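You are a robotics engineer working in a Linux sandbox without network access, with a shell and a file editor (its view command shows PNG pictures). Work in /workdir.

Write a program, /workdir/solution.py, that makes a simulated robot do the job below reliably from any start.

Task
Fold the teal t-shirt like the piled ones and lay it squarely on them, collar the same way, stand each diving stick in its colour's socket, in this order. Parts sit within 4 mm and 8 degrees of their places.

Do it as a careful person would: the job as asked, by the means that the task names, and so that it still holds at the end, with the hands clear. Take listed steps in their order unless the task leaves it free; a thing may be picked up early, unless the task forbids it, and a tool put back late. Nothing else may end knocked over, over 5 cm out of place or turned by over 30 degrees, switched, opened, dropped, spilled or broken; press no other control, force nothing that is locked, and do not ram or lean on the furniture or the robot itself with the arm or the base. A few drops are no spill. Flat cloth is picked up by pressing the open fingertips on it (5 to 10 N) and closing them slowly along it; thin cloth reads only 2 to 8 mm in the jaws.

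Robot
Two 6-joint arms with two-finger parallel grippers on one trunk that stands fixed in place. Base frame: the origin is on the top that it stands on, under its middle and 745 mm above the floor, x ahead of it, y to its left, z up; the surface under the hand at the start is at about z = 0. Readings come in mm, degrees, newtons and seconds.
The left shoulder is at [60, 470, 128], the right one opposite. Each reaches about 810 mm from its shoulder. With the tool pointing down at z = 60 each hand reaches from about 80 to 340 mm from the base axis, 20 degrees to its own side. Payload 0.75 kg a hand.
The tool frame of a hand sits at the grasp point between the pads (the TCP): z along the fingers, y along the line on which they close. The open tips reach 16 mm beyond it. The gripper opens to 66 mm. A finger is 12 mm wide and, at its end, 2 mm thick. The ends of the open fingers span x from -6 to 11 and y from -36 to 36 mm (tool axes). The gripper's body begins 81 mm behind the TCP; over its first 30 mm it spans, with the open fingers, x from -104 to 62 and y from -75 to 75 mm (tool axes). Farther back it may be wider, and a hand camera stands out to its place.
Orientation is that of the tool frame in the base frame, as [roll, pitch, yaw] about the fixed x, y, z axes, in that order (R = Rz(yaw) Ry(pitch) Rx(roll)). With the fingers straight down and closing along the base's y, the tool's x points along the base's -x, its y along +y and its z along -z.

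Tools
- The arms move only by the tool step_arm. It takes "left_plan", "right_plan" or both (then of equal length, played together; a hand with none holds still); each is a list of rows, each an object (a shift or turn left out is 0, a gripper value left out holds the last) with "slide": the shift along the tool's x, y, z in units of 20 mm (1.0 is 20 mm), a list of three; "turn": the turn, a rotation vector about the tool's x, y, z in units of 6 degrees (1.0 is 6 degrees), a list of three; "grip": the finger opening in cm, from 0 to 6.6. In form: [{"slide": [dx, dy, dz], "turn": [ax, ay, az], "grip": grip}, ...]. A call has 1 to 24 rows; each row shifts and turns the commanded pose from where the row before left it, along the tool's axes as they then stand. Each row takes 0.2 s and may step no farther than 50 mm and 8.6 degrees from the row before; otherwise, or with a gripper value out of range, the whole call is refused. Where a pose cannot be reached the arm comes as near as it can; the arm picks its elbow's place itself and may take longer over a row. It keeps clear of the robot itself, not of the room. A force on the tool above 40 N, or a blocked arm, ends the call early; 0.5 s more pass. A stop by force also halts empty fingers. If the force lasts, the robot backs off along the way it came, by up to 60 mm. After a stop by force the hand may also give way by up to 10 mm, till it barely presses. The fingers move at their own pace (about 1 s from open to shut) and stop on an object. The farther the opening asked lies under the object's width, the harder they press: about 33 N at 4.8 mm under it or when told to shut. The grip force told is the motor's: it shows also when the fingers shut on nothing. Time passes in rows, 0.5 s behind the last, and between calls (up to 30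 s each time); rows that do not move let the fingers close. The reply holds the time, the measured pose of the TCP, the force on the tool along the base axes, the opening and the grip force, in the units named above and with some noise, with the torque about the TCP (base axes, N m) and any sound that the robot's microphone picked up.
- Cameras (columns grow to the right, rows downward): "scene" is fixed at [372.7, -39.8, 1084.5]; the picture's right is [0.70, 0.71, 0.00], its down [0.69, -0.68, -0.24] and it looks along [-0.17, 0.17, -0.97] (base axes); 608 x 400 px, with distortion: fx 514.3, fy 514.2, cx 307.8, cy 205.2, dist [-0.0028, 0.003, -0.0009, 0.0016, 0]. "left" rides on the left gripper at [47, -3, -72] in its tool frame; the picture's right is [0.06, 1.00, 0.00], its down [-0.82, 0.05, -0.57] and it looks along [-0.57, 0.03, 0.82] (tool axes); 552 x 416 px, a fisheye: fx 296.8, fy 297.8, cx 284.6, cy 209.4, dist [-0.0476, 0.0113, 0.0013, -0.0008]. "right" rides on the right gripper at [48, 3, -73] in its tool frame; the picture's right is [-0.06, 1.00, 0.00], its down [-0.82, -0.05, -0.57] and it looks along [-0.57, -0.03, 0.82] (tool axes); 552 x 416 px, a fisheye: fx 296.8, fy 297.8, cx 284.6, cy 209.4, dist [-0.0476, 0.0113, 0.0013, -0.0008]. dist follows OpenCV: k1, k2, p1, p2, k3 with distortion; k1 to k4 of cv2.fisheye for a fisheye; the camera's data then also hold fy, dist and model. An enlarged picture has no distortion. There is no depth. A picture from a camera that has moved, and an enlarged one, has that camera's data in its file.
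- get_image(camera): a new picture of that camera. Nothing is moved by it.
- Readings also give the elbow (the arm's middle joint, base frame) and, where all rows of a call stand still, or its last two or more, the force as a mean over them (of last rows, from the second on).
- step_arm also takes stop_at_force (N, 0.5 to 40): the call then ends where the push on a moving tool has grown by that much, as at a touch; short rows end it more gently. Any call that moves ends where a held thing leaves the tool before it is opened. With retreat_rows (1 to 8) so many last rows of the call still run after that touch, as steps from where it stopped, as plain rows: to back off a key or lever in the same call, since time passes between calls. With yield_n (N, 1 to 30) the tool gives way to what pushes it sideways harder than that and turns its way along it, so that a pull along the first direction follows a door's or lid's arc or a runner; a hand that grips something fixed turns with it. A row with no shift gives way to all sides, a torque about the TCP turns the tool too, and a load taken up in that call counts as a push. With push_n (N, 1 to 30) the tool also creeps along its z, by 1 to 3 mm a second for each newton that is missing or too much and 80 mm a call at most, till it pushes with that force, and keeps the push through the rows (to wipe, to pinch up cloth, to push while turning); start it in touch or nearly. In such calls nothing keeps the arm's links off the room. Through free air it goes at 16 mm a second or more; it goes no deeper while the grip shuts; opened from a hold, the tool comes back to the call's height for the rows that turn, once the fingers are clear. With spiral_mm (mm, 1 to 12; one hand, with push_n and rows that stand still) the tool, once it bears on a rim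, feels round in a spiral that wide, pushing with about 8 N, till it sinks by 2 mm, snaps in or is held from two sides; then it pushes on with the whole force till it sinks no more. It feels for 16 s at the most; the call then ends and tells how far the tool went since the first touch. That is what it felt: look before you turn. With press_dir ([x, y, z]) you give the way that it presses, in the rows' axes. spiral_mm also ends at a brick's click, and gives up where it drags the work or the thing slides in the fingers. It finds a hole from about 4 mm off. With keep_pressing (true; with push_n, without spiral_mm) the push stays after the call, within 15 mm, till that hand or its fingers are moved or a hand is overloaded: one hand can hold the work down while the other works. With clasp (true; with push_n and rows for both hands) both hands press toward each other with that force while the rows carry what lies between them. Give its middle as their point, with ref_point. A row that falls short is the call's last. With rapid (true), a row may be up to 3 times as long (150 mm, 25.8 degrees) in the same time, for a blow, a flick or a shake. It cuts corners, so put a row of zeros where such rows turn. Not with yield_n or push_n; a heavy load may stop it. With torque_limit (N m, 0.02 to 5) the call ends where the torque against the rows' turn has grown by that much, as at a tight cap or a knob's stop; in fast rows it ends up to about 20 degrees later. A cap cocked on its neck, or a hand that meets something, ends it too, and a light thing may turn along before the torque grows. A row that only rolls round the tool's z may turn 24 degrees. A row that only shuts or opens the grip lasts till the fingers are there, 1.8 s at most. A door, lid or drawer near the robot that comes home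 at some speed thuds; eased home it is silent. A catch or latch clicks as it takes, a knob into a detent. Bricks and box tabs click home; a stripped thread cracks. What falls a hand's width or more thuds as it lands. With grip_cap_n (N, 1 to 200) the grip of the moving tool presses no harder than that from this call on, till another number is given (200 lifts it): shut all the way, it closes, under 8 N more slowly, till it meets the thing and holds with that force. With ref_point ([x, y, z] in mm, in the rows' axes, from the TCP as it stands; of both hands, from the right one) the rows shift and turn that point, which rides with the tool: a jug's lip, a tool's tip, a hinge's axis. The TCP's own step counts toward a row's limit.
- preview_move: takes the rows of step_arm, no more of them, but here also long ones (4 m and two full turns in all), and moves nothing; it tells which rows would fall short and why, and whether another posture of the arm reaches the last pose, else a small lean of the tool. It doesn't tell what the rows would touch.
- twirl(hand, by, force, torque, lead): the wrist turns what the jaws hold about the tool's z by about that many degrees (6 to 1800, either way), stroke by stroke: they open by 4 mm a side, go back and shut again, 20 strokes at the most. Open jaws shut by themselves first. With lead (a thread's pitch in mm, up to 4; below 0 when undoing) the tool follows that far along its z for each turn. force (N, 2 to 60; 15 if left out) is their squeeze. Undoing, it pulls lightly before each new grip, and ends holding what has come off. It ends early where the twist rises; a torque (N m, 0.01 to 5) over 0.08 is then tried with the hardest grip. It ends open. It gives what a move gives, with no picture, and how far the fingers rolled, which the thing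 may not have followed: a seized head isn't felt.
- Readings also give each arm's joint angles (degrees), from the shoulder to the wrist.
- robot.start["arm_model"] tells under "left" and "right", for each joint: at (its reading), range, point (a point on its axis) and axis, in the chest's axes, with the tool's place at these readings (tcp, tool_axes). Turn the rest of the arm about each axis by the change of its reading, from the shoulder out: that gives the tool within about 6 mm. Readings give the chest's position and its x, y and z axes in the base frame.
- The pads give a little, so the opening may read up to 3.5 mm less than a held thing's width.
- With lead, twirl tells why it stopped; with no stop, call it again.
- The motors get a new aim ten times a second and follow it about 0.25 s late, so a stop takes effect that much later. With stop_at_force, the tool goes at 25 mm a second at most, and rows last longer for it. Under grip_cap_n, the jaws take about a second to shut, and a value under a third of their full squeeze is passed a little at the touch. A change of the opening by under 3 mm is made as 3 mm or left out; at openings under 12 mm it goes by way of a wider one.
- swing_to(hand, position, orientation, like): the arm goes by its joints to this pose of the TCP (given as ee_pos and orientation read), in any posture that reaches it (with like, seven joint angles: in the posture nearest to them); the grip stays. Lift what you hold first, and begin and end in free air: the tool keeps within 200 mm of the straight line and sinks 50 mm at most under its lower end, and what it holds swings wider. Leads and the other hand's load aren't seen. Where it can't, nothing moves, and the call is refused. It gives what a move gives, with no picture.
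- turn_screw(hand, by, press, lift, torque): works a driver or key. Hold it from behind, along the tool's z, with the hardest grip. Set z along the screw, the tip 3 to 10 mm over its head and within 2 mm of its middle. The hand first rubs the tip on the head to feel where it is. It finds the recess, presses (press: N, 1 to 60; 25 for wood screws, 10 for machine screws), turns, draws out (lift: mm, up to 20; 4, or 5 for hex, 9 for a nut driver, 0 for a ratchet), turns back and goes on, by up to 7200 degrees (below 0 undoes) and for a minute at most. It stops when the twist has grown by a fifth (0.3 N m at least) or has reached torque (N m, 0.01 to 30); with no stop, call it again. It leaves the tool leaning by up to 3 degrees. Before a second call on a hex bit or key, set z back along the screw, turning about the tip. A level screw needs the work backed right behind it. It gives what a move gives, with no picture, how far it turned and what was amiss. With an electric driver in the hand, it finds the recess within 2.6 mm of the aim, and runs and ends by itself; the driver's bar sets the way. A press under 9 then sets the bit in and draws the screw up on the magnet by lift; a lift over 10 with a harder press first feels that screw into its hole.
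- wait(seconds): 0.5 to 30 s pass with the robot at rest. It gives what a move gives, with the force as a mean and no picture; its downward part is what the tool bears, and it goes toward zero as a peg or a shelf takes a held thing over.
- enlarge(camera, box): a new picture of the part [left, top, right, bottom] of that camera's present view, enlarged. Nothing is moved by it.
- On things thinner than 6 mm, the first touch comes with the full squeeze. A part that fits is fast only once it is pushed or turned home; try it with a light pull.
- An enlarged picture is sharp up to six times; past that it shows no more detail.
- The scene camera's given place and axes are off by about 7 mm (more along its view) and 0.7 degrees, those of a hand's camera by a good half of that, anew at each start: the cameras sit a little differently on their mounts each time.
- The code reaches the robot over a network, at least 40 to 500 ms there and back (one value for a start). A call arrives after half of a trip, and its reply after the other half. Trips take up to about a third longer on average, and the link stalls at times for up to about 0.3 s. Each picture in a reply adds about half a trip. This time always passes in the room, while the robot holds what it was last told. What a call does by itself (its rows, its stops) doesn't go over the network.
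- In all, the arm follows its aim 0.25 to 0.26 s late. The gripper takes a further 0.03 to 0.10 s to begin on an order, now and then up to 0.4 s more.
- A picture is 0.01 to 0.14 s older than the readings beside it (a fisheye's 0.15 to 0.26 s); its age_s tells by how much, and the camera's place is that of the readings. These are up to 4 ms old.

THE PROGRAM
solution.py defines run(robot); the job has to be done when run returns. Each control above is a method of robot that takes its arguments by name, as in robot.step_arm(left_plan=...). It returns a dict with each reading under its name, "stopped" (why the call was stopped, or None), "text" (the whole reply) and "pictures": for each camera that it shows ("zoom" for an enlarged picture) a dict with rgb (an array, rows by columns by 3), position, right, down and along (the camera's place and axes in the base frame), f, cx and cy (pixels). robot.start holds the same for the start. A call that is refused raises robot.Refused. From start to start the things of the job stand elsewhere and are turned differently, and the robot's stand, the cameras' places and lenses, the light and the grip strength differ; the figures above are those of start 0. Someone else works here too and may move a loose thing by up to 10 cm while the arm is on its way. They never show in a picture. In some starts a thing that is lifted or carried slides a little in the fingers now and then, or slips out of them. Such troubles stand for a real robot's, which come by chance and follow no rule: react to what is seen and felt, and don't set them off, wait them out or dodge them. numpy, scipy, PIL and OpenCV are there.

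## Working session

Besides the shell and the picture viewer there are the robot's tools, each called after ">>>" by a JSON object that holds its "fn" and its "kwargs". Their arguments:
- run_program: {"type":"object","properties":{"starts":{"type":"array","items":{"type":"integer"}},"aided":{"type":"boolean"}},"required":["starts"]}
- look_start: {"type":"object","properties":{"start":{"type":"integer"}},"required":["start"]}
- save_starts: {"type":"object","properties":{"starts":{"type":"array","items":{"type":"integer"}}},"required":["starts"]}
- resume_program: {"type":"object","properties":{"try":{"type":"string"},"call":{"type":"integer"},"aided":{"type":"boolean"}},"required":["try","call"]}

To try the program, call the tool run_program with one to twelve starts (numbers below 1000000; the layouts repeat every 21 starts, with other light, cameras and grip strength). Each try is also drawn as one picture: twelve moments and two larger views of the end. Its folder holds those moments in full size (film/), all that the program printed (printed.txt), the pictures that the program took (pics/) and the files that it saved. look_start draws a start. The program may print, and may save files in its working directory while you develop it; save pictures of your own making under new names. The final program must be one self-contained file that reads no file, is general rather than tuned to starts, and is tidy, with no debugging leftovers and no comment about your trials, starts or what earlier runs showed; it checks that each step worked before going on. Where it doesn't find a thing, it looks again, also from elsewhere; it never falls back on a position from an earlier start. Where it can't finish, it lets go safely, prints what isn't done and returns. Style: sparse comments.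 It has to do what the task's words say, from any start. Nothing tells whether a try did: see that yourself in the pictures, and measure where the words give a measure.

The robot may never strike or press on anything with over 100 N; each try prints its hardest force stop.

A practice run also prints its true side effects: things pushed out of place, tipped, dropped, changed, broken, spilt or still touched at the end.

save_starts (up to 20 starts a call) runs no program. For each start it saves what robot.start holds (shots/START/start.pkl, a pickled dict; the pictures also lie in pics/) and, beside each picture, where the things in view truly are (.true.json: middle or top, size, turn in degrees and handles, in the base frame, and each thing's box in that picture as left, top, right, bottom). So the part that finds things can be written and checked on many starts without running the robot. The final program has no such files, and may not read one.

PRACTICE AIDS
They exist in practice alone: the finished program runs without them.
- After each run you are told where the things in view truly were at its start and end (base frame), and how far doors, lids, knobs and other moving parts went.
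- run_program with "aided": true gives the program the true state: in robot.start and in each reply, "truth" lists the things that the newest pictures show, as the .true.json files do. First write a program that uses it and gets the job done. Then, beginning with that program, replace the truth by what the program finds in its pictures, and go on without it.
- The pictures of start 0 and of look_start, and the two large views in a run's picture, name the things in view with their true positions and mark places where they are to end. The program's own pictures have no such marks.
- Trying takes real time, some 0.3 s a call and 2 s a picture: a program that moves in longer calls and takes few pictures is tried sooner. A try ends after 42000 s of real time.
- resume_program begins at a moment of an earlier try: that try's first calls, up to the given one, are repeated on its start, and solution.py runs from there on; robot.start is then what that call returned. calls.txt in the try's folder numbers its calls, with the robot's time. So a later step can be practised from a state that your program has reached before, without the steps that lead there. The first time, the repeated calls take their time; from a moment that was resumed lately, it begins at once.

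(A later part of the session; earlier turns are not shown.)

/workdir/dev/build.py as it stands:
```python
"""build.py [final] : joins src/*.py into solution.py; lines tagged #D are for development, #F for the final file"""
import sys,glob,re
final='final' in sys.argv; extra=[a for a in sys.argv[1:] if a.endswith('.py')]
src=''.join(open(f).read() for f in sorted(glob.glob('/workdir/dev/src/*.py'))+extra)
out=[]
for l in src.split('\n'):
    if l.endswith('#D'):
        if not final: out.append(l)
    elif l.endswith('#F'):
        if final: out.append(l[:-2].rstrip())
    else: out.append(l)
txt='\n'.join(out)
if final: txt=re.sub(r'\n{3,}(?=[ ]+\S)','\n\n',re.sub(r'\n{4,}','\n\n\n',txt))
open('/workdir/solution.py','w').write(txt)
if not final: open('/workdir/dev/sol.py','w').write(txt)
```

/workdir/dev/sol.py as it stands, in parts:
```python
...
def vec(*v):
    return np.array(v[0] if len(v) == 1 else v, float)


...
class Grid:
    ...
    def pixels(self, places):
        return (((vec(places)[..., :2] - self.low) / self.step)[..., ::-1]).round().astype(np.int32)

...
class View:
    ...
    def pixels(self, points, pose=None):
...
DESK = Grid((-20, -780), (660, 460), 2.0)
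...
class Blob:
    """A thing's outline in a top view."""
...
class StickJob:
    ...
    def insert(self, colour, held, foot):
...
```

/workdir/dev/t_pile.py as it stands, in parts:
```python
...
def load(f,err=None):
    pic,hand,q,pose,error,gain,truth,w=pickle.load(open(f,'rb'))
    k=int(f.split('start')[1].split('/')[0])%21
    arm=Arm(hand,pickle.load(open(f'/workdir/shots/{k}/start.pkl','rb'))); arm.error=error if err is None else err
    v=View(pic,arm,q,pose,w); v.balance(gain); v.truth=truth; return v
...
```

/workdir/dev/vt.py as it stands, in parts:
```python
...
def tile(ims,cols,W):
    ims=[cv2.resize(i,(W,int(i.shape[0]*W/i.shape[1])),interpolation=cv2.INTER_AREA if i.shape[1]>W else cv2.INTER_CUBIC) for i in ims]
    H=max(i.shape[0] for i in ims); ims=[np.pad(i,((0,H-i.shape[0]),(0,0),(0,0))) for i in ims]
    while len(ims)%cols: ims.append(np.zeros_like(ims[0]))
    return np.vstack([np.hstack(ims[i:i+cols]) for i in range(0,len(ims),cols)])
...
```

```bash
cd /workdir/dev; cat x_cloth.py; cat fake2.py; cat x_fake.py; cat t_pile.py sv.py vt.py tile.py heap.py d1.py p1.py
```

```text
VARIANTS = {  # drop, shift, opening, closing, order, half
    0: (90, 50, 40, 'across', 'sleeve', 2), 4: (90, 50, 40, 'along', 'sleeve', 2), 8: (30, 50, 50, 'across', 'sleeve', 2),
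    11: (30, 50, 30, 'along', 'hem', 2), 13: (90, 30, 30, 'across', 'hem', 1), 15: (140, 50, 40, 'along', 'sleeve', 1),
    17: (140, 60, 40, 'across', 'side', 2), 20: (60, 60, 40, 'along', 'side', 1), 5: (90, 40, 50, 'along', 'sleeve', 2),
    7: (60, 40, 40, 'across', 'sleeve', 1), 12: (90, 10, 40, 'along', 'sleeve', 2), 3: (90, 50, 40, 'across', 'sleeve', 1)}
FOLD = 86.0


def run(robot):
    rig = Rig(robot)
    k = int(os.getcwd().split('start')[-1]) % 21
    drop, shift, opening, closing, order, half = VARIANTS[k]
    marks = calibrate(rig)
    rig.move(right=park(rig, 'right'))
    pile = find_pile(rig)
    ready = (vec(290, 250, 280), aim(-45, 90), 66)
    rig.move(left=ready)
    shirt = survey(rig, 'right', [(330, -430), (330, -200)], pick_shirt, 5, [(300, 0), (300, -620)])
    edge = table_edge(shirt.views)
    sticks = vec([p[:2] + [0, d] for (kind, _), p in marks.items() if kind == 'stick' for d in (-60, 0, 60)])
    lane = plan_lane(rig, pile, sticks, edge)
    rig.log('lane', lane.origin, lane.angle, 'edge', edge, plan_lane.margins.round())
    hands = Hands(rig)

    def T():
        t = rig.truth['teal t-shirt']
        rig.log('   TRUE', vec(t['own_corners']).astype(int).tolist(), t['neck'], 'open', t['lies_open'], 'top', t['top_z'])
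        return t

    def look(spots=None):
        if norm(rig.pose('left')[0] - ready[0]) > 40:
            rig.move(left=ready)
        b = survey(rig, 'right', spots or [lane.place(60, 20), lane.place(300, 110), lane.place(280, -130)], pick_shirt, 5)
        T()
        return b

    def check(tag, p, true, limit=55):
        rig.log(tag, p, 'true', vec(true[:2]), 'off', norm(p - true[:2]) if p is not None else None)
        return p if p is not None and norm(p - true[:2]) < limit else vec(true[:2])

    def pinch(**k):
        grips = {h: k.pop(h) for h in ('left', 'right') if h in k}
        for attempt in range(3):
            missed = hands.pinch(**k, **grips)
            if not missed:
                return
            hands.release(*missed)
            grips = {h: (grips[h][0] + unit(shirt.middle - grips[h][0]) * 8, grips[h][1]) for h in missed}
            k['opening'] = 55
        raise Trouble('pinch')

    # 1 bundle
    shirt = survey(rig, 'right', [shirt.middle], pick_shirt, 5)
    o = shirt.outline
    i, j = np.unravel_index(np.argmax(norm(o[:, None] - o, axis=2)), (len(o),) * 2)
    tip = max(o[i], o[j], key=lambda p: shirt.around(p, 80)[0])
    rig.log('tips', o[i], o[j], shirt.around(o[i], 80)[0] * 100, shirt.around(o[j], 80)[0] * 100)
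    out = unit(tip - shirt.middle)
    grip = check('neck', tip - out * 24, T()['neck'])
    left = rig.arms['left']
    goal = max((vec(x, y) for x in range(380, 480, 10) for y in range(-170, -40, 10)),
               key=lambda p: min(spare_reach(left, pile, p)[0] - 15, off_pile(pile, p) - 45, norm(sticks - p, axis=1).min() - 50, 25) - abs(p[0] - 380) / 20 - p[1] / 30)
    tail = vec(min(goal[0], edge - 170) - max(0, goal[0] - (edge - 170)) * 0.8, goal[1] - 410)
    rig.log('bundle to', goal, tail)
    right = rig.arms['right']
    pose = right.reach(at(grip, 6), heading(out))
    hands.azimuth['right'] = heading(out)
    rig.move(right=[(pose[0] + UP * 110, pose[1], 55), (pose[0] + UP * 40, pose[1]), pose])
    rig.step({'right': [row()] * 4 + [row(opening=55 * f) for f in (0.66, 0.33, 0)]}, push_n=6)
    rig.state('shut', ['right']); rig.log(rig.last['text'])
    way = heading(goal - tail) - 90
    rig.move(right=[(at(grip, 200), pose[1]), (at(tail, 500), aim(right.toward(tail), 10))], rest=2)
    rig.move(right=[(at(tail, 430), aim(right.toward(tail), 20)), (at(goal + unit(tail - goal) * 80, 90), aim(35 + way, 55)),
                    (at(goal, 30), aim(45 + way, 65))], stride=40)
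    rig.state('laid', ['right'])
    hands.release('right', opening=45)
    shirt = look([goal * 0.75 + tail * 0.25, goal * 0.25 + tail * 0.75])
    t = rig.truth['teal t-shirt']
    line = Frame(shirt.farthest(unit(goal - tail)), heading(goal - tail))
    neck = shirt.inset(line.origin, 24)
    far = [shirt.outline[i] for i, _ in shirt.corners() if 230 < norm(shirt.outline[i] - line.origin) < 345]
    far = min(far, key=lambda p: line.local(p)[1], default=None)
    neck = check('neck', neck, t['neck'])
    cuff = check('cuff', None if far is None else shirt.inset(far, 28), t['own_corners'][3], 70)
    across = heading(neck - cuff) + 90

    # 2 first drape
    pinch(opening=40, left=(neck, across), right=(cuff, across))
    span = norm(rig.tips('left') - rig.tips('right'))
    rig.log('span', span)
    span = min(span, 275)
    hands.azimuth = {'left': lane.angle - 90, 'right': lane.angle + 90}
    hang = {'left': 390, 'right': 390 - drop}
    w = {'left': 60, 'right': 60 - np.sqrt(span ** 2 - drop ** 2)}
    hands.carry(dip=70, rest=3, **{h: [rig.tips(h) + UP * 120, at(lane.place(230, w[h] + shift), hang[h] + 50),
                                       at(lane.place(130, w[h] + shift), hang[h] + 65), at(lane.place(30, w[h] + shift), hang[h] + 55)] for h in w})
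    hands.carry(dip=70, **{h: [at(lane.place(30 + min(f, 345), w[h] + shift * (1 - f / 390)), max(hang[h] - f, 25)) for f in np.linspace(0, 380, 6)] for h in w})
    hands.release('left', 'right')
    shirt = look()

    # 3 by the hem
    for attempt in range(2):
        t = rig.truth['teal t-shirt']
        hem = find_hem(shirt, lane)
        a = check('hem a', None if hem is None else shirt.inset(hem[0], 28), t['own_corners'][1], 45)
        b = check('hem b', None if hem is None else shirt.inset(hem[1], 28), t['own_corners'][0], 45)
        along = heading(a - b) - 90
        short = -spare_reach(left, pile, a)[0]
        if short > 0 and attempt == 0:
            pinch(right=(a, along))
            to = a + unit(left.shoulder[:2] - a) * (short + 25)
            hands.carry(right=[at(a, 30), at(to, 30), at(to, 18)])
            hands.release('right')
            shirt = look()
        else:
            break
    pinch(opening=40, left=(a, along), right=(b, along))
    hands.azimuth = {'left': lane.angle - 90, 'right': lane.angle + 90}
    w = {'left': 127, 'right': -127}
    hands.carry(dip=70, rest=3, **{h: [rig.tips(h) + UP * 80, at(lane.place(200, w[h]), 300), at(lane.place(320, w[h]), 440), at(lane.place(430, w[h]), 450)] for h in w})
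    hands.carry(dip=70, **{h: [at(lane.place(430 - f * 1.08, w[h]), max(380 - f, 22)) for f in np.linspace(0, 370, 6)] for h in w})
    hands.release('left', 'right')
    shirt = look()

    # 4 sides
    hem = find_hem(shirt, lane)
    if hem is None:
        rig.log('no hem'); hem = vec(rig.truth['teal t-shirt']['own_corners'])[[1, 0], :2]
    body = Frame((hem[0] + hem[1]) / 2, heading(hem[0] - hem[1]) - 90)
    s, w = body.local(shirt.outline).T
    mids = [(w[abs(s - x) < 6].max() + w[abs(s - x) < 6].min()) / 2 for x in range(30, 200, 20)]
    slope, offset = np.polyfit(range(30, 200, 20), mids, 1)
    rig.log('body', body.origin, body.angle, norm(hem[0] - hem[1]), 'slope', np.degrees(slope), offset, 'length', s.max())
    body = Frame(body.place(0, offset), body.angle + np.clip(np.degrees(slope), -8, 8) / 2)

    def fold_in(side, low, high, least=18):
        s, w = body.local(shirt.outline).T
        among = (s > low) & (s < high)
        reach = (side * w[among]).max()
        if reach < FOLD + least:
            return False
        near = among & (side * w > reach - 18)
        s0 = np.clip(np.median(s[near]), s.min() + 22, None) if low > 0 else max(s[near].min() + 22, s.min() + 20)
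        w0 = (side * w[among & (abs(s - s0) < 8)]).max() - (opening / 2 + 3 if closing == 'across' else 15)
        r = w0 - FOLD
        end = r - (opening / 2 if closing == 'across' else 0)
        rig.log('fold', side, 's', s0, 'w', w0, 'reach', reach)
        place = body.place(s0, side * w0)
        pinch(opening=opening, base=PILE_TOP if off_pile(pile, place) < 0 else 0, right=(place, body.angle + (90 if closing == 'across' else 0)))
        path = [(FOLD + r * 0.7, 14 + 0.5 * r), (FOLD, 14 + 0.75 * r), (FOLD - end * 0.7, 18 + 0.45 * r), (FOLD - end, 22)]
        hands.carry(stride=28, right=[at(body.place(s0, side * x), z) for x, z in path])
        hands.release('right', opening=opening * 0.7)
        return True

    zones = {'sleeve': [(200, 480), (-30, 70)], 'hem': [(-30, 70), (200, 480)], 'side': [(110, 150), (200, 480)]}[order]
    for low, high in zones:
        for side in (1, -1):
            fold_in(side, low, high)
        shirt = look()
    for attempt in range(1):
        done = [fold_in(side, 1, 480, 40) for side in (1, -1)]
        if any(done):
            shirt = look()

    # 5 half fold
    s, w = body.local(shirt.outline).T
    start, end = np.percentile(s, 4), np.percentile(s, 97)
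    low = (s > start + 12) & (s < start + 40)
    ws = {'left': w[low].max() - 20, 'right': w[low].min() + 20} if half == 2 else {'right': (w[low].max() + w[low].min()) / 2}
    rig.log('strip', start, end, ws)
    pinch(opening=opening, dip=65 if half == 2 else 90, **{h: (body.place(start + 24, x), body.angle) for h, x in ws.items()})
    hands.azimuth = {'left': body.angle - 90, 'right': body.angle + 90}
    run_ = end - start - 24 - 55
    hands.carry(dip=60 if half == 2 else 90, stride=35, **{h: [at(body.place(start + 24 + run_ * f, x), z) for f, z in ((0.1, 70), (0.3, 130), (0.5, 155), (0.7, 130), (0.9, 70), (1, 32))] for h, x in ws.items()})
    hands.release(*ws, opening=opening * 0.7)
    shirt = look([body.place(300, 0)])

    # 6 onto the pile
    s, w = body.local(shirt.outline).T
    start = np.percentile(s, 8)
    low = (s > start + 15) & (s < start + 45)
    ws = {'left': w[low].max() - 22, 'right': w[low].min() + 22}
    rig.log('packet', start, s.max(), ws)
    pinch(opening=44, dip=65, base=6, **{h: (body.place(start + 28, x), body.angle) for h, x in ws.items()})
    gap = (ws['left'] - ws['right']) / 2
    hands.carry(dip=60, stride=35, **{h: [at(body.place(start + 28 + d, x), z) for d, z in ((15, 80), (60, 190), (80, 300))] for h, x in ws.items()})
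    hands.azimuth = {'left': pile.angle - 90, 'right': pile.angle + 90}
    ws = {'left': gap, 'right': -gap}
    hands.carry(dip=60, stride=35, rest=3, **{h: [at(pile.place(40, x), 300), at(pile.place(10, x), 280)] for h, x in ws.items()})
    hands.carry(dip=60, stride=25, **{h: [at(pile.place(d, x), PILE_TOP + z) for d, z in ((12, 205), (50, 160), (110, 105), (170, 55), (210, 28))] for h, x in ws.items()})
    hands.release('left', 'right')
    rig.move(right=park(rig, 'right'))
    survey(rig, 'left', [pile.place(115, 0)], pick_shirt, 52)
    rig.log(rig.truth['teal t-shirt'], rig.truth['folded white t-shirt'])
    rig.move(left=park(rig, 'left'))
"""kinematic dry run with a crude renderer (sticks, sockets, pile, optional cloth polygon)"""
import sys,os,pickle,json,importlib; sys.path.insert(0,'/workdir/dev')
import sol; from sol import *
from scipy.spatial.transform import Rotation as Rot
SOCK={'purple':(-50,-25),'green':(-50,25),'pink':(0,-25),'yellow':(0,25),'blue':(50,-25),'red':(50,25)}
RGB={'pink':(200,100,145),'red':(150,35,30),'yellow':(200,160,30),'green':(50,115,60),'blue':(45,70,140),'purple':(95,55,135),'teal':(45,100,110)}
class Fake:
    class Refused(Exception): pass
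    def __init__(s,k):
        s.start=pickle.load(open(f'/workdir/shots/{k%21}/start.pkl','rb')); s.c=dict(s.start); s.arms={h:Arm(h,s.start) for h in('left','right')}
        s.T={t['name']:t for c in('scene','left','right') for t in json.load(open(f'/workdir/shots/{k%21}/pics/000_{c}.true.json'))['things']}
        s.start['truth']=list(s.T.values()); s.cloth=None; s.rel={}; s.held=0
        for h in s.arms:
            p=s.start['pictures'][h]; P,R=s.pose(h); s.rel[h]=(R.T@(vec(p['position'])-P),R.T@np.column_stack([p[k] for k in('right','down','along')]))
    def pose(s,h): return vec(s.c[h+'_ee_pos']),Rot.from_euler('xyz',s.c[h+'_orientation'],degrees=True).as_matrix()
    def step_arm(s,**k):
        c=s.c=dict(s.c); c['stopped']=None
        for h,arm in s.arms.items():
            rows=k.get(h+'_plan')
            if not rows: continue
            assert len(rows)<=24
            p,R=s.pose(h); q=np.delete(c[h+'_joint angles'],2); m=3 if k.get('rapid') else 1
            for r in rows:
                d=vec(r.get('slide',[0,0,0]))*20; w=vec(r.get('turn',[0,0,0]))*6
                assert norm(d)<=50*m and norm(w)<=8.6*m,(d,w)
                p=p+R@d; R=R@turned(w); e=arm.inverse((p,R),q)
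                if e is None: print('  no ik',h,p.round())
                else:
                    if np.abs(e-q).max()>45: print('  jump',h,q.round(),e.round())
                    q=e
                low=min((p+R@vec(x,y,z))[2] for x,y,z in[(-104,75,-81),(-104,-75,-81),(62,75,-81),(62,-75,-81),(0,0,16)])
                if low<-1: print('  low',h,p.round(),round(low))
                if 'grip' in r and r['grip']>1 and c[h+'_width']<4 and (h=='right'): s.releases=getattr(s,'releases',0)+1
                if 'grip' in r: c[h+'_width']=max(3 if s.cloth is not None else 16,r['grip']*10)
            if 'push_n' in k: p=p-UP*(42 if 'spiral_mm' in k else max(0,min(40,(p+R[:,2]*16)[2]-3)))
            c[h+'_ee_pos']=p.tolist(); c[h+'_orientation']=Rot.from_matrix(R).as_euler('xyz',degrees=True).tolist(); c[h+'_joint angles']=np.insert(q,2,0).tolist(); n=len(rows)
        (p0,R0),(p1,R1)=s.pose('left'),s.pose('right'); box=vec([(x,y,z) for x in(-104,-20,62) for y in(-75,0,75) for z in(-81,-111)]+[(0,0,16)])
        gap=clearance((p0,R0),p1+box@R1.T,20)
        if gap<15: print('  hands near',round(gap),p0.round(),p1.round())
        c['text']=''; c['t']=round(c['t']+.7+.2*n,1); return c
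    def wait(s,seconds): return s.c
    def get_image(s,camera):
        p=dict(s.start['pictures'][camera]); P,R=s.pose(camera); p['position']=P+R@s.rel[camera][0]; F=R@s.rel[camera][1]
        for i,k in enumerate(('right','down','along')): p[k]=F[:,i]
        im=np.zeros((416,552,3),np.uint8); im[:]=(155,125,90); p['rgb']=im; v=View(p,s.arms[camera],np.zeros(6),(P,R)); a=np.radians(np.arange(0,360,30))
        def solid(X,col,hull=True):
            u=v.pixels(X,v.given); u=cv2.convexHull(u.astype(np.float32)) if hull else u; cv2.fillPoly(im,[(u*16).astype(np.int32)],col,cv2.LINE_AA,4)
        dense=lambda Q:np.vstack([np.linspace(x,y,8) for x,y in zip(Q,np.roll(Q,-1,0))])
        solid(dense(vec([[565,-900,0],[565,900,0],[1500,900,0],[1500,-900,0]])),(250,225,200),False)
        t=s.T['folded white t-shirt']; u=at(bearing(t['yaw']-90),0); n=vec(-u[1],u[0],0); C=at(t['centre'],42)
        solid(dense(vec([C+u*x+n*y for x,y in[(-90,-94),(-114,-45),(-100,0),(-114,45),(-90,94),(114,94),(114,-94)]])),(160,158,155),False); solid([C+u*45+vec(np.cos(x),np.sin(x),0)*42 for x in a],(190,148,55))
        if s.cloth is not None: solid(dense(vec([at(x,4) for x in s.cloth(s)])),RGB['teal'],False)
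        S=vec(s.T['diving stick stand']['centre'])
        for c in SOCK:
            C=vec(s.T[c+' diving stick']['centre']); solid(np.vstack([C+[0,e,0]+np.outer(np.cos(a),[9,0,0])+np.outer(np.sin(a),[0,0,8]) for e in(-60,60)]),RGB[c])
            ring=lambda r,z:np.column_stack([S[0]+SOCK[c][0]+r*np.cos(a),S[1]+SOCK[c][1]+r*np.sin(a),0*a+z])
            solid(np.vstack([ring(15,8),ring(15,36)]),RGB[c]); solid(ring(10,36),(15,15,15))
        return {'pictures':{camera:p},'truth':s.start['truth']}
if __name__=='__main__':
    for k in map(int,sys.argv[1:]):
        d=f'/tmp/fake_start{k}'; os.system(f'rm -rf {d}'); os.makedirs(d); os.chdir(d); f=Fake(k)
        if hasattr(sol,'FAKE_CLOTH'): f.cloth=sol.FAKE_CLOTH
        try: sol.run(f); print(k,'ok',f.c['t'])
        except Exception as e:
            import traceback; print(k,'FAIL',[(x.name,x.lineno) for x in traceback.extract_tb(e.__traceback__)][1:],repr(e))


def FAKE_CLOTH(f):
    """Polygon by stage (number of releases)"""
    import inspect
    fr = [x.frame for x in inspect.stack() if x.function == 'run'][0].f_locals
    t = f.T['teal t-shirt']; c = vec(t['centre'][:2]); n = getattr(f, 'releases', 0)
    if n == 0:
        F = Frame(c, heading(vec(t['neck'][:2]) - c)); return F.places([(135, 0), (60, 90), (-60, 100), (-80, 30), (-145, 0), (-60, -60), (70, -70)])
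    lane = fr['lane']
    if n == 1:
        F = Frame(fr['goal'], heading(fr['goal'] - fr['tail'])); P = F.places([(15, 0), (-200, 65), (-440, 55), (-440, -45), (-280, -45), (-275, -105), (-45, -50)])
        t['neck'] = list(at(F.place(-8, 0), 0)); t['own_corners'][3] = list(at(F.place(-250, -80), 0)); return P
    h = [(0, 150), (250, 150), (235, 215), (320, 245), (380, 150), (410, 50)]
    t['own_corners'][0] = list(at(lane.place(20, -130), 0)); t['own_corners'][1] = list(at(lane.place(20, 130), 0))
    if 'body' in fr and n >= 7: h = [(0, 92), (390, 92), (410, 50)]
    if 'run_' in fr: h = [(200, 92), (390, 92), (410, 50)]
    return lane.places(h + [(s, -w) for s, w in h[::-1]])
import sys,glob,pickle,os; sys.path.insert(0,'/workdir/dev')
from sol import *
from vt import tile
def load(f,err=None):
    pic,hand,q,pose,error,gain,truth,w=pickle.load(open(f,'rb'))
    k=int(f.split('start')[1].split('/')[0])%21
    arm=Arm(hand,pickle.load(open(f'/workdir/shots/{k}/start.pkl','rb'))); arm.error=error if err is None else err
    v=View(pic,arm,q,pose,w); v.balance(gain); v.truth=truth; return v
if __name__=='__main__':
    ims=[]
    for d in sorted(glob.glob('/workdir/runs/011*')):
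        fs=sorted(glob.glob(d+'/v*.pkl')); last=pickle.load(open(fs[-1],'rb'))
        vs=[load(f,last[4]) for f in fs if pickle.load(open(f,'rb'))[1]=='left']
        vs=[v for v in vs if v.pose()[0][2]>280]
        rgb,seen=mosaic(vs,DESK,42); b=pick_pile(vs,rgb,seen); im=np.clip(rgb,0,255).astype(np.uint8)[...,::-1].copy()
        t=last[6]['folded white t-shirt']
        if b is not None:
            fr,L,W=squared(b.outline,heading(b.print-b.middle)); print(d,fr.place(L/2,0).round(),round(fr.angle),round(L),round(W),len(b.cut),t['centre'],t['yaw']-90,heading(b.print-b.middle),table_edge(vs))
            cv2.polylines(im,[DESK.pixels(b.outline)],True,(0,0,255)); cv2.polylines(im,[DESK.pixels(fr.places([(0,-W/2),(L,-W/2),(L,W/2),(0,W/2)]))],True,(0,255,0))
        ims.append(im[:,250:])
    cv2.imwrite('t.png',tile(ims,3,500))
"""sv.py OUT COLS W files(sNNN.pkl) : tile surveys with truth"""
import sys,pickle; sys.path.insert(0,'/workdir/dev')
from sol import *
from vt import tile
def draw(f,crop=(30,330,60,440)):
    rgb,o,t,z=pickle.load(open(f,'rb'))[:4]; S=2
    im=cv2.resize(np.clip(rgb[...,::-1]*1.35,0,255).astype(np.uint8),None,fx=S,fy=S,interpolation=cv2.INTER_CUBIC)
    if t:
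        for q,col in zip(t['own_corners']+[t['neck']],[(255,0,0),(255,255,255),(0,255,0),(0,255,255),(0,0,255)]): cv2.circle(im,tuple(map(int,DESK.pixels(q)*S)),6,col,2)
    c=DESK.pixels(o.mean(0))*S; im=np.pad(im,((300,300),(300,300),(0,0)))[c[1]+10:c[1]+590,c[0]+10:c[0]+590].copy()
    cv2.putText(im,f.split('start')[-1][:-4]+' '+str(o.mean(0).round().astype(int)),(5,25),0,.9,(0,0,255),2); return im
if __name__=='__main__':
    cv2.imwrite(sys.argv[1],tile([draw(f) for f in sys.argv[4:]],int(sys.argv[2]),int(sys.argv[3])))
"""vt.py OUT COLS W files.pkl : tile raw views"""
import sys,pickle,cv2,numpy as np,os
def tile(ims,cols,W):
    ims=[cv2.resize(i,(W,int(i.shape[0]*W/i.shape[1])),interpolation=cv2.INTER_AREA if i.shape[1]>W else cv2.INTER_CUBIC) for i in ims]
    H=max(i.shape[0] for i in ims); ims=[np.pad(i,((0,H-i.shape[0]),(0,0),(0,0))) for i in ims]
    while len(ims)%cols: ims.append(np.zeros_like(ims[0]))
    return np.vstack([np.hstack(ims[i:i+cols]) for i in range(0,len(ims),cols)])
if __name__=='__main__':
    ims=[]
    for f in sys.argv[4:]:
        im=pickle.load(open(f,'rb'))[0]['rgb'][...,::-1].copy(); cv2.putText(im,'/'.join(f.split('/')[-2:])[:-4],(3,14),0,.55,(0,0,255),1); ims.append(im)
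    cv2.imwrite(sys.argv[1],tile(ims,int(sys.argv[2]),int(sys.argv[3])))
import cv2,sys,numpy as np
out=sys.argv[1]; cols=int(sys.argv[2]); fs=sys.argv[3:]
import os
W=int(os.environ.get('W',608))
ims=[]
for f in fs:
    im=cv2.imread(f); im=cv2.resize(im,(W,int(im.shape[0]*W/im.shape[1])),interpolation=cv2.INTER_AREA if im.shape[1]>W else cv2.INTER_CUBIC)
    cv2.putText(im,os.path.basename(f)[:-4],(3,14),0,0.5,(0,0,255),1); ims.append(im)
H=max(i.shape[0] for i in ims); ims=[np.pad(i,((0,H-i.shape[0]),(0,0),(0,0))) for i in ims]
while len(ims)%cols: ims.append(np.zeros_like(ims[0]))
cv2.imwrite(out,np.vstack([np.hstack(ims[i:i+cols]) for i in range(0,len(ims),cols)]))
import sys,pickle,glob; sys.path.insert(0,'/workdir/dev')
from sol import *
from vt import tile
import re
ims=[]
for k,f in [(42,49),(45,47),(54,47),(62,44),(46,45),(47,43),(49,47),(50,45),(53,43),(55,47),(57,47),(59,46)]:
    rgb,o,t,z=pickle.load(open(f'runs/012_start{k}/s{f:03d}.pkl','rb'))[:4]; S=4
    im=cv2.resize(np.clip(rgb[...,::-1]*1.5,0,255).astype(np.uint8),None,fx=S,fy=S,interpolation=cv2.INTER_CUBIC)
    for q,col in zip(t['own_corners']+[t['neck']],[(255,0,0),(255,255,255),(0,255,0),(0,255,255),(0,0,255)]): cv2.circle(im,tuple(map(int,DESK.pixels(q)*S)),6,col,2)
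    l=[x for x in open(f'runs/012_start{k}/log.txt') if 'shut' in x][0]; p=eval(re.search(r'r:(\[.*?\])',l).group(1))
    cv2.drawMarker(im,tuple(map(int,DESK.pixels(p)*S)),(255,0,255),0,20,2)
    c=DESK.pixels(o.mean(0))*S; im=np.pad(im,((320,320),(320,320),(0,0)))[c[1]:c[1]+640,c[0]:c[0]+640].copy()
    cv2.putText(im,str(k),(5,25),0,.9,(0,0,255),2); ims.append(im)
cv2.imwrite('dev/t.png',tile(ims,4,420))
import sys,pickle,glob,re; sys.path.insert(0,'/workdir/dev')
from sol import *
from vt import tile
from sv import draw
V={0: (90, 50), 4: (90, 50), 8: (30, 50), 11: (30, 50), 13: (90, 30), 15: (140, 50), 17: (140, 60), 20: (60, 60), 5: (90, 40), 7: (60, 40), 12: (90, 10), 3: (90, 50)}
ims=[]
for k,f in [(46,69),(47,67),(49,71),(50,69),(53,67),(55,71),(57,71),(59,70)]:
    L=open(f'runs/012_start{k}/log.txt').read(); m=re.search(r'lane (\[.*?\]) (\S+)',L); lane=Frame(eval(m[1]),float(m[2]))
    t=pickle.load(open(f'runs/012_start{k}/s{f:03d}.pkl','rb'))[2]
    c=re.findall(r'carried l:(\[.*?\]).* r:(\[.*?\])',L)[:2]
    print(k,V[k%21],m[1],m[2],'hands',[[lane.local(eval(p)).round().astype(int).tolist()+[eval(p)[2]] for p in x] for x in c],'corners',lane.local(t['own_corners']).round().astype(int).tolist(),t['lies_open'])
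    ims.append(draw(f'runs/012_start{k}/s{f:03d}.pkl'))
cv2.imwrite('dev/t.png',tile(ims,4,480))
import sys,pickle,glob,re; sys.path.insert(0,'/workdir/dev')
from sol import *
from vt import tile
ims=[]
for d in sorted(glob.glob('runs/012_*')):
    L=open(d+'/log.txt').read(); m=re.search(r'\[(\d+) .*pile (\[.*?\]) (\S+) (\S+) (\S+) (\{.*\})',L); t=eval(m[6])
    e=np.mean([x for x in eval(re.search(r'mark errors (.*)',L)[1])],0)
    print(d[-2:],(vec(eval(m[2]))-t['centre'][:2]-e[:2]).round(),round(wrap(float(m[3])-t['yaw']+90,360)) ,m[4],m[5],'cal',e.round())
    rgb,o=pickle.load(open(f'{d}/s{int(m[1]):03d}.pkl','rb'))[:2]; S=2
    im=cv2.resize(np.clip(rgb[...,::-1]*1.3,0,255).astype(np.uint8),None,fx=S,fy=S,interpolation=cv2.INTER_CUBIC)
    cv2.polylines(im,[DESK.pixels(o)*S],True,(0,0,255),1)
    F=Frame(vec(t['centre'][:2])+e[:2],t['yaw']-90); cv2.polylines(im,[DESK.pixels(F.places([(-114,-94),(114,-94),(114,94),(-114,94)]))*S],True,(255,0,0),1)
    c=DESK.pixels(t['centre'])*S; im=np.pad(im,((170,170),(170,170),(0,0)))[c[1]:c[1]+340,c[0]:c[0]+340].copy(); cv2.putText(im,d[-2:],(5,25),0,.9,(0,0,255),2); ims.append(im)
cv2.imwrite('dev/t.png',tile(ims,6,320))
```

```bash
cd /workdir; cp solution.py dev/solution_012.py; python dev/build.py; ls runs/012_start49 | head -80 | tr '\n' ' '; cat runs/012_start49/log.txt | cut -c1-230 | head -70
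```

```text
calls.txt film film.png log.txt pics printed.txt s040.pkl s045.pkl s047.pkl s057.pkl s071.pkl s086.pkl s101.pkl s119.pkl s137.pkl s144.pkl s157.pkl solution.py v003.pkl v005.pkl v007.pkl v009.pkl v011.pkl v013.pkl v015.pkl v017.pkl v019.pkl v023.pkl v025.pkl v027.pkl v029.pkl v031.pkl v033.pkl v035.pkl v038.pkl v040.pkl v043.pkl v045.pkl v047.pkl v055.pkl v057.pkl v067.pkl v069.pkl v071.pkl v082.pkl v084.pkl v086.pkl v097.pkl v099.pkl v101.pkl v113.pkl v115.pkl v117.pkl v119.pkl v131.pkl v133.pkl v135.pkl v137.pkl v144.pkl v155.pkl v157.pkl [30 t=47.3 r=129] STOP r:[45, -28, 167] F[-1, 0, 5] w65.9 g0.1 stopped in row 5 (right hand): the force on the tool passed its limit at 70 N (the readings are from after the stop) (hand on the robot's body); the commanded pose is 
[35 t=53.8 r=216] calibrated {'left': 67, 'right': 35} [0.4, 0.1, 0.1, 0.4, -2.8, -1.0, -0.9, -3.4, -3.2, -0.3, 0.1, 0.2] [0.5, -0.0, 0.4, -1.5, -1.7, -0.3, 1.3, -0.2, -2.2, -0.2, 0.4, 0.2] res 0.4
[35 t=53.8 r=216]   mark errors [[8, -2, 2], [7, -1, 4], [7, -2, 2], [7, -2, 3], [8, -1, 6], [8, -1, 5], [7, -4, 0], [3, -2, 0], [8, -3, 0], [5, -2, 0], [6, -3, 0], [4, -2, 0]]
[40 t=80.6 r=285] survey left 2 area 36860 cut 0
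[40 t=80.6 r=285] pile [251.4, 74.6] -5.8 212.2 177.3 {'name': 'folded white t-shirt', 'centre': [243.0, 78.0, 31.0], 'size': [189.0, 229.0, 21.0], 'yaw': 86.0, 'tilt': 0, 'foot_top_z': [21.0, 42.0]}
[45 t=86.9 r=308] survey right 2 area 33748 cut 0
[45 t=86.9 r=309] lane [160.0, -300.0] 21.0 edge 564.0 [53.0, 72.0, 36.0, 88.0, 16.0, 20.0, 46.0, 26.0, 36.0, 84.0, 48.0]
[47 t=89.7 r=318] survey right 1 area 33708 cut 0
[47 t=89.7 r=318] tips [402.2, -379.1] [202.4, -209.6] 26.3 25.8
[47 t=89.7 r=318]    TRUE [[296, -268, 1], [348, -309, 1], [382, -335, 5], [226, -223, 1]] [357.0, -374.0, 1.0] open 0.2 top 73.0
[47 t=89.7 r=318] neck [388.7, -359.3] true [357.0, -374.0] off 35.0
[47 t=89.7 r=318] bundle to [380.0, -160.0] [380.0, -570.0]
[49 t=97.5 r=487] shut r:[392, -354, 1] F[3, 0, 9] w3.5 g32.1 
[49 t=97.5 r=487] t: 97.5
left_ee_pos: [287.8, 255.3, 278.4]
left_orientation: [179.9, -2.7, 136.4]
left_contact_force: [2.5, -2.4, 0.8]
left_mean force: [3.61, -3.15, 1.4]
left_wrist_torque: [0.02, 0.09, -0.02]
left_width: 65.9
left_grasp_force: 0.1
left_joint angles: [43.3, -6.4, 0.0, 87.7, -0.1, 101.3, -0.4]
left_elbow: [78.9, 452.0, 433.0]
right_ee_pos: [388.9, -354.6, 18.4]
right_orientation: [179.8, -1.7, 122.1]
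right_contact_force: [3.4, -0.2, 8.9]
right_mean force: [2.06, 0.46, 7.78]
right_wrist_torque: [-0.02, 0.03, 0.0]
right_width: 3.5
right_grasp_force: 32.1
right_joint angles: [18.4, 11.6, 0.0, 118.2, 2.2, 50.4, 74.8]
right_elbow: [172.0, -432.9, 410.1]
right joints allow a turn about the tool's z of: [100.0, -250.0]
chest position: [-0.2, -0.2, 128.0]
chest axes: [[1.0, 0.0, 0.0001], [0.0, 1.0, -0.0001], [-0.0001, 0.0001, 1.0]]
stops so far: 1, the hardest at 70 N
[51 t=105.8 r=842] laid r:[390, -166, 16] F[-7, -7, 1] w3.5 g32.0 
[57 t=113.9 r=964] survey right 2 area 57176 cut 0
[57 t=113.9 r=964]    TRUE [[354, -583, 2], [364, -509, 2], [378, -273, 1], [447, -386, 1]] [419.0, -175.0, 2.0] open 0.4 top 45.0
[57 t=113.9 r=964] neck [402.3, -166.2] true [419.0, -175.0] off 18.8
[57 t=113.9 r=964] cuff [442.5, -391.9] true [447.0, -386.0] off 7.4
[57 t=113.9 r=964]    nudged left [397.7, -157.6, 108.6] [397.7, -157.6, 108.6] 4.0
[58 t=118.3 r=990] near l:[404, -166, 12] F[2, -2, 4] w40.2 g0.1 
[58 t=118.3 r=990]    want [402.3, -166.2, 6.0]
[59 t=125.8 r=1289] shut l:[397, -173, 7] F[1, -4, 9] w3.5 g7.0 
[59 t=125.8 r=1289] near r:[441, -393, 12] F[-1, -1, 4] w40.2 g0.0 
[59 t=125.8 r=1289]    want [442.5, -391.9, 6.0]
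[60 t=129.4 r=1435] shut r:[446, -391, 1] F[6, 1, 12] w4.7 g32.1 
[60 t=129.4 r=1435] span 223.6
[61 t=134.2 r=1612] carried l:[159, -203, 428] F[-3, 21, -14] w3.5 g6.1 r:[235, -396, 382] F[5, 0, 7] w4.3 g32.1 
[62 t=138.7 r=1762] carried l:[490, -110, 22] F[-11, 14, 2] w3.5 g6.4 r:[558, -310, 20] F[-19, -4, -1] w4.3 g32.5 
[71 t=152.1 r=1894] survey right 3 area 97372 cut 0
[71 t=152.1 r=1894]    TRUE [[309, -440, 2], [160, -278, 6], [275, -106, 20], [559, -307, 15]] [487.0, -116.0, 2.0] open 0.7 top 37.0
[71 t=152.1 r=1894] hem a None true [160.0, -278.0] off None
[71 t=152.1 r=1894] hem b None true [309.0, -440.0] off None
[72 t=156.8 r=1911] near r:[162, -276, 13] F[1, 2, 5] w40.2 g0.1 
[72 t=156.8 r=1911]    want [160.0, -278.0, 6.0]
[73 t=160.2 r=1980] shut r:[160, -278, 2] F[-1, -3, 15] w0.4 g31.6 
[76 t=164.6 r=2048] near r:[170, -273, 14] F[2, 2, 4] w55.0 g0.0 
[76 t=164.6 r=2048]    want [167.9, -276.7, 6.0]
[77 t=167.5 r=2113] shut r:[169, -276, 3] F[-1, -1, 16] w2.0 g32.1 
[78 t=168.8 r=2144] carried r:[153, -254, 15] F[-2, -5, 2] w2.0 g32.2 
[86 t=179.0 r=2220] survey right 3 area 99560 cut 0
[86 t=179.0 r=2220]    TRUE [[288, -436, 2], [148, -288, 2], [267, -110, 20], [551, -312, 12]] [488.0, -111.0, 2.0] open 0.7 top 35.0
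[86 t=179.0 r=2220] hem a None true [148.0, -288.0] off None
[86 t=179.0 r=2220] hem b None true [288.0, -436.0] off None
[87 t=183.5 r=2238] near l:[148, -290, 11] F[1, -1, 3] w39.4 g0.0 
[87 t=183.5 r=2238]    want [148.0, -288.0, 6.0]
[88 t=191.1 r=2466] shut l:[159, -290, 7] F[2, -10, 9] w2.0 g5.1 
[88 t=191.1 r=2466] near r:[292, -434, 11] F[0, 0, 3] w40.2 g0.0 
```

View /workdir/start0/pics/000_scene.png

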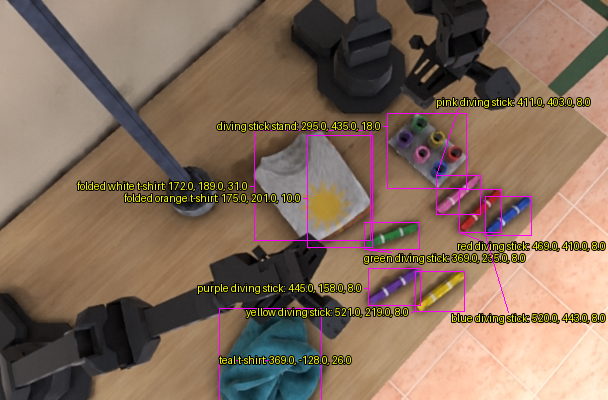

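```bash
cd /workdir/dev; cat > sv.py <<'EOF'
"""sv.py OUT COLS W files(sNNN.pkl) : tile surveys with truth"""
import sys,pickle; sys.path.insert(0,'/workdir/dev')
from sol import *
from vt import tile
def read(f):
    d=pickle.load(open(f,'rb')); rgb=d[0]
    if rgb.shape[0]<DESK.shape[0]: rgb=np.pad(rgb,((DESK.shape[0]-rgb.shape[0],0),(0,0),(0,0)))
    return (rgb,)+tuple(d[1:])
def blob(f):
    rgb,o,t,z=read(f)[:4]; b=Blob(o,rgb.astype(np.float32),np.ones(DESK.shape,bool)); b.truth=t; return b
def draw(f,marks=(),R=290,lines=()):
    rgb,o,t,z=read(f)[:4]; S=2
    im=cv2.resize(np.clip(rgb[...,::-1]*1.35,0,255).astype(np.uint8),None,fx=S,fy=S,interpolation=cv2.INTER_CUBIC)
    if t:
        for q,col in zip(t['own_corners']+[t['neck']],[(255,0,0),(255,255,255),(0,255,0),(0,255,255),(0,0,255)]): cv2.circle(im,tuple(map(int,DESK.pixels(q)*S)),6,col,2)
    px=lambda q:(((vec(q)[...,:2]-DESK.low)/DESK.step)[...,::-1]*S).round().astype(np.int32)
    for q in marks: cv2.drawMarker(im,tuple(map(int,px(q))),(255,0,255),0,14,2)
    for l in lines: cv2.polylines(im,[px(l)],False,(0,255,255),1)
    c=DESK.pixels((o.max(0)+o.min(0))/2)*S; im=np.pad(im,((R,R),(R,R),(0,0)))[c[1]:c[1]+2*R,c[0]:c[0]+2*R].copy()
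    cv2.putText(im,f.split('start')[-1][:-4]+' '+str(o.mean(0).round().astype(int)),(5,25),0,.9,(0,0,255),2); return im
if __name__=='__main__':
    cv2.imwrite(sys.argv[1],tile([draw(f) for f in sys.argv[4:]],int(sys.argv[2]),int(sys.argv[3])))
EOF
cd /workdir/runs; python ../dev/sv.py ../dev/t.png 4 480 012_start46/s055.pkl 012_start49/s057.pkl 012_start53/s053.pkl 012_start57/s057.pkl 012_start46/s086.pkl 012_start47/s098.pkl 012_start49/s101.pkl 012_start53/s097.pkl 012_start57/s090.pkl 012_start59/s087.pkl 012_start49/s137.pkl 012_start49/s144.pkl; ls 012_*/s*.pkl | tr '\n' ' ' | sed 's/012_start//g; s/.pkl//g'
```

```text
42/s040 42/s042 42/s047 42/s049 42/s062 42/s076 45/s040 45/s045 45/s047 45/s058 45/s072 45/s083 46/s038 46/s043 46/s045 46/s055 46/s069 46/s086 46/s104 46/s120 46/s131 46/s142 46/s157 47/s036 47/s041 47/s043 47/s053 47/s067 47/s080 47/s098 47/s114 47/s130 47/s141 47/s152 47/s165 49/s040 49/s045 49/s047 49/s057 49/s071 49/s086 49/s101 49/s119 49/s137 49/s144 49/s157 50/s038 50/s043 50/s045 50/s055 50/s069 53/s034 53/s041 53/s043 53/s053 53/s067 53/s078 53/s097 53/s113 53/s129 53/s140 53/s153 54/s038 54/s040 54/s045 54/s047 54/s058 54/s072 54/s083 55/s038 55/s045 55/s047 55/s057 55/s071 57/s038 57/s045 57/s047 57/s057 57/s071 57/s090 57/s106 57/s122 57/s129 57/s142 59/s035 59/s037 59/s044 59/s046 59/s056 59/s070 59/s087 59/s114 59/s136 59/s153 59/s164 62/s035 62/s037 62/s042 62/s044 62/s055 62/s069 
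```

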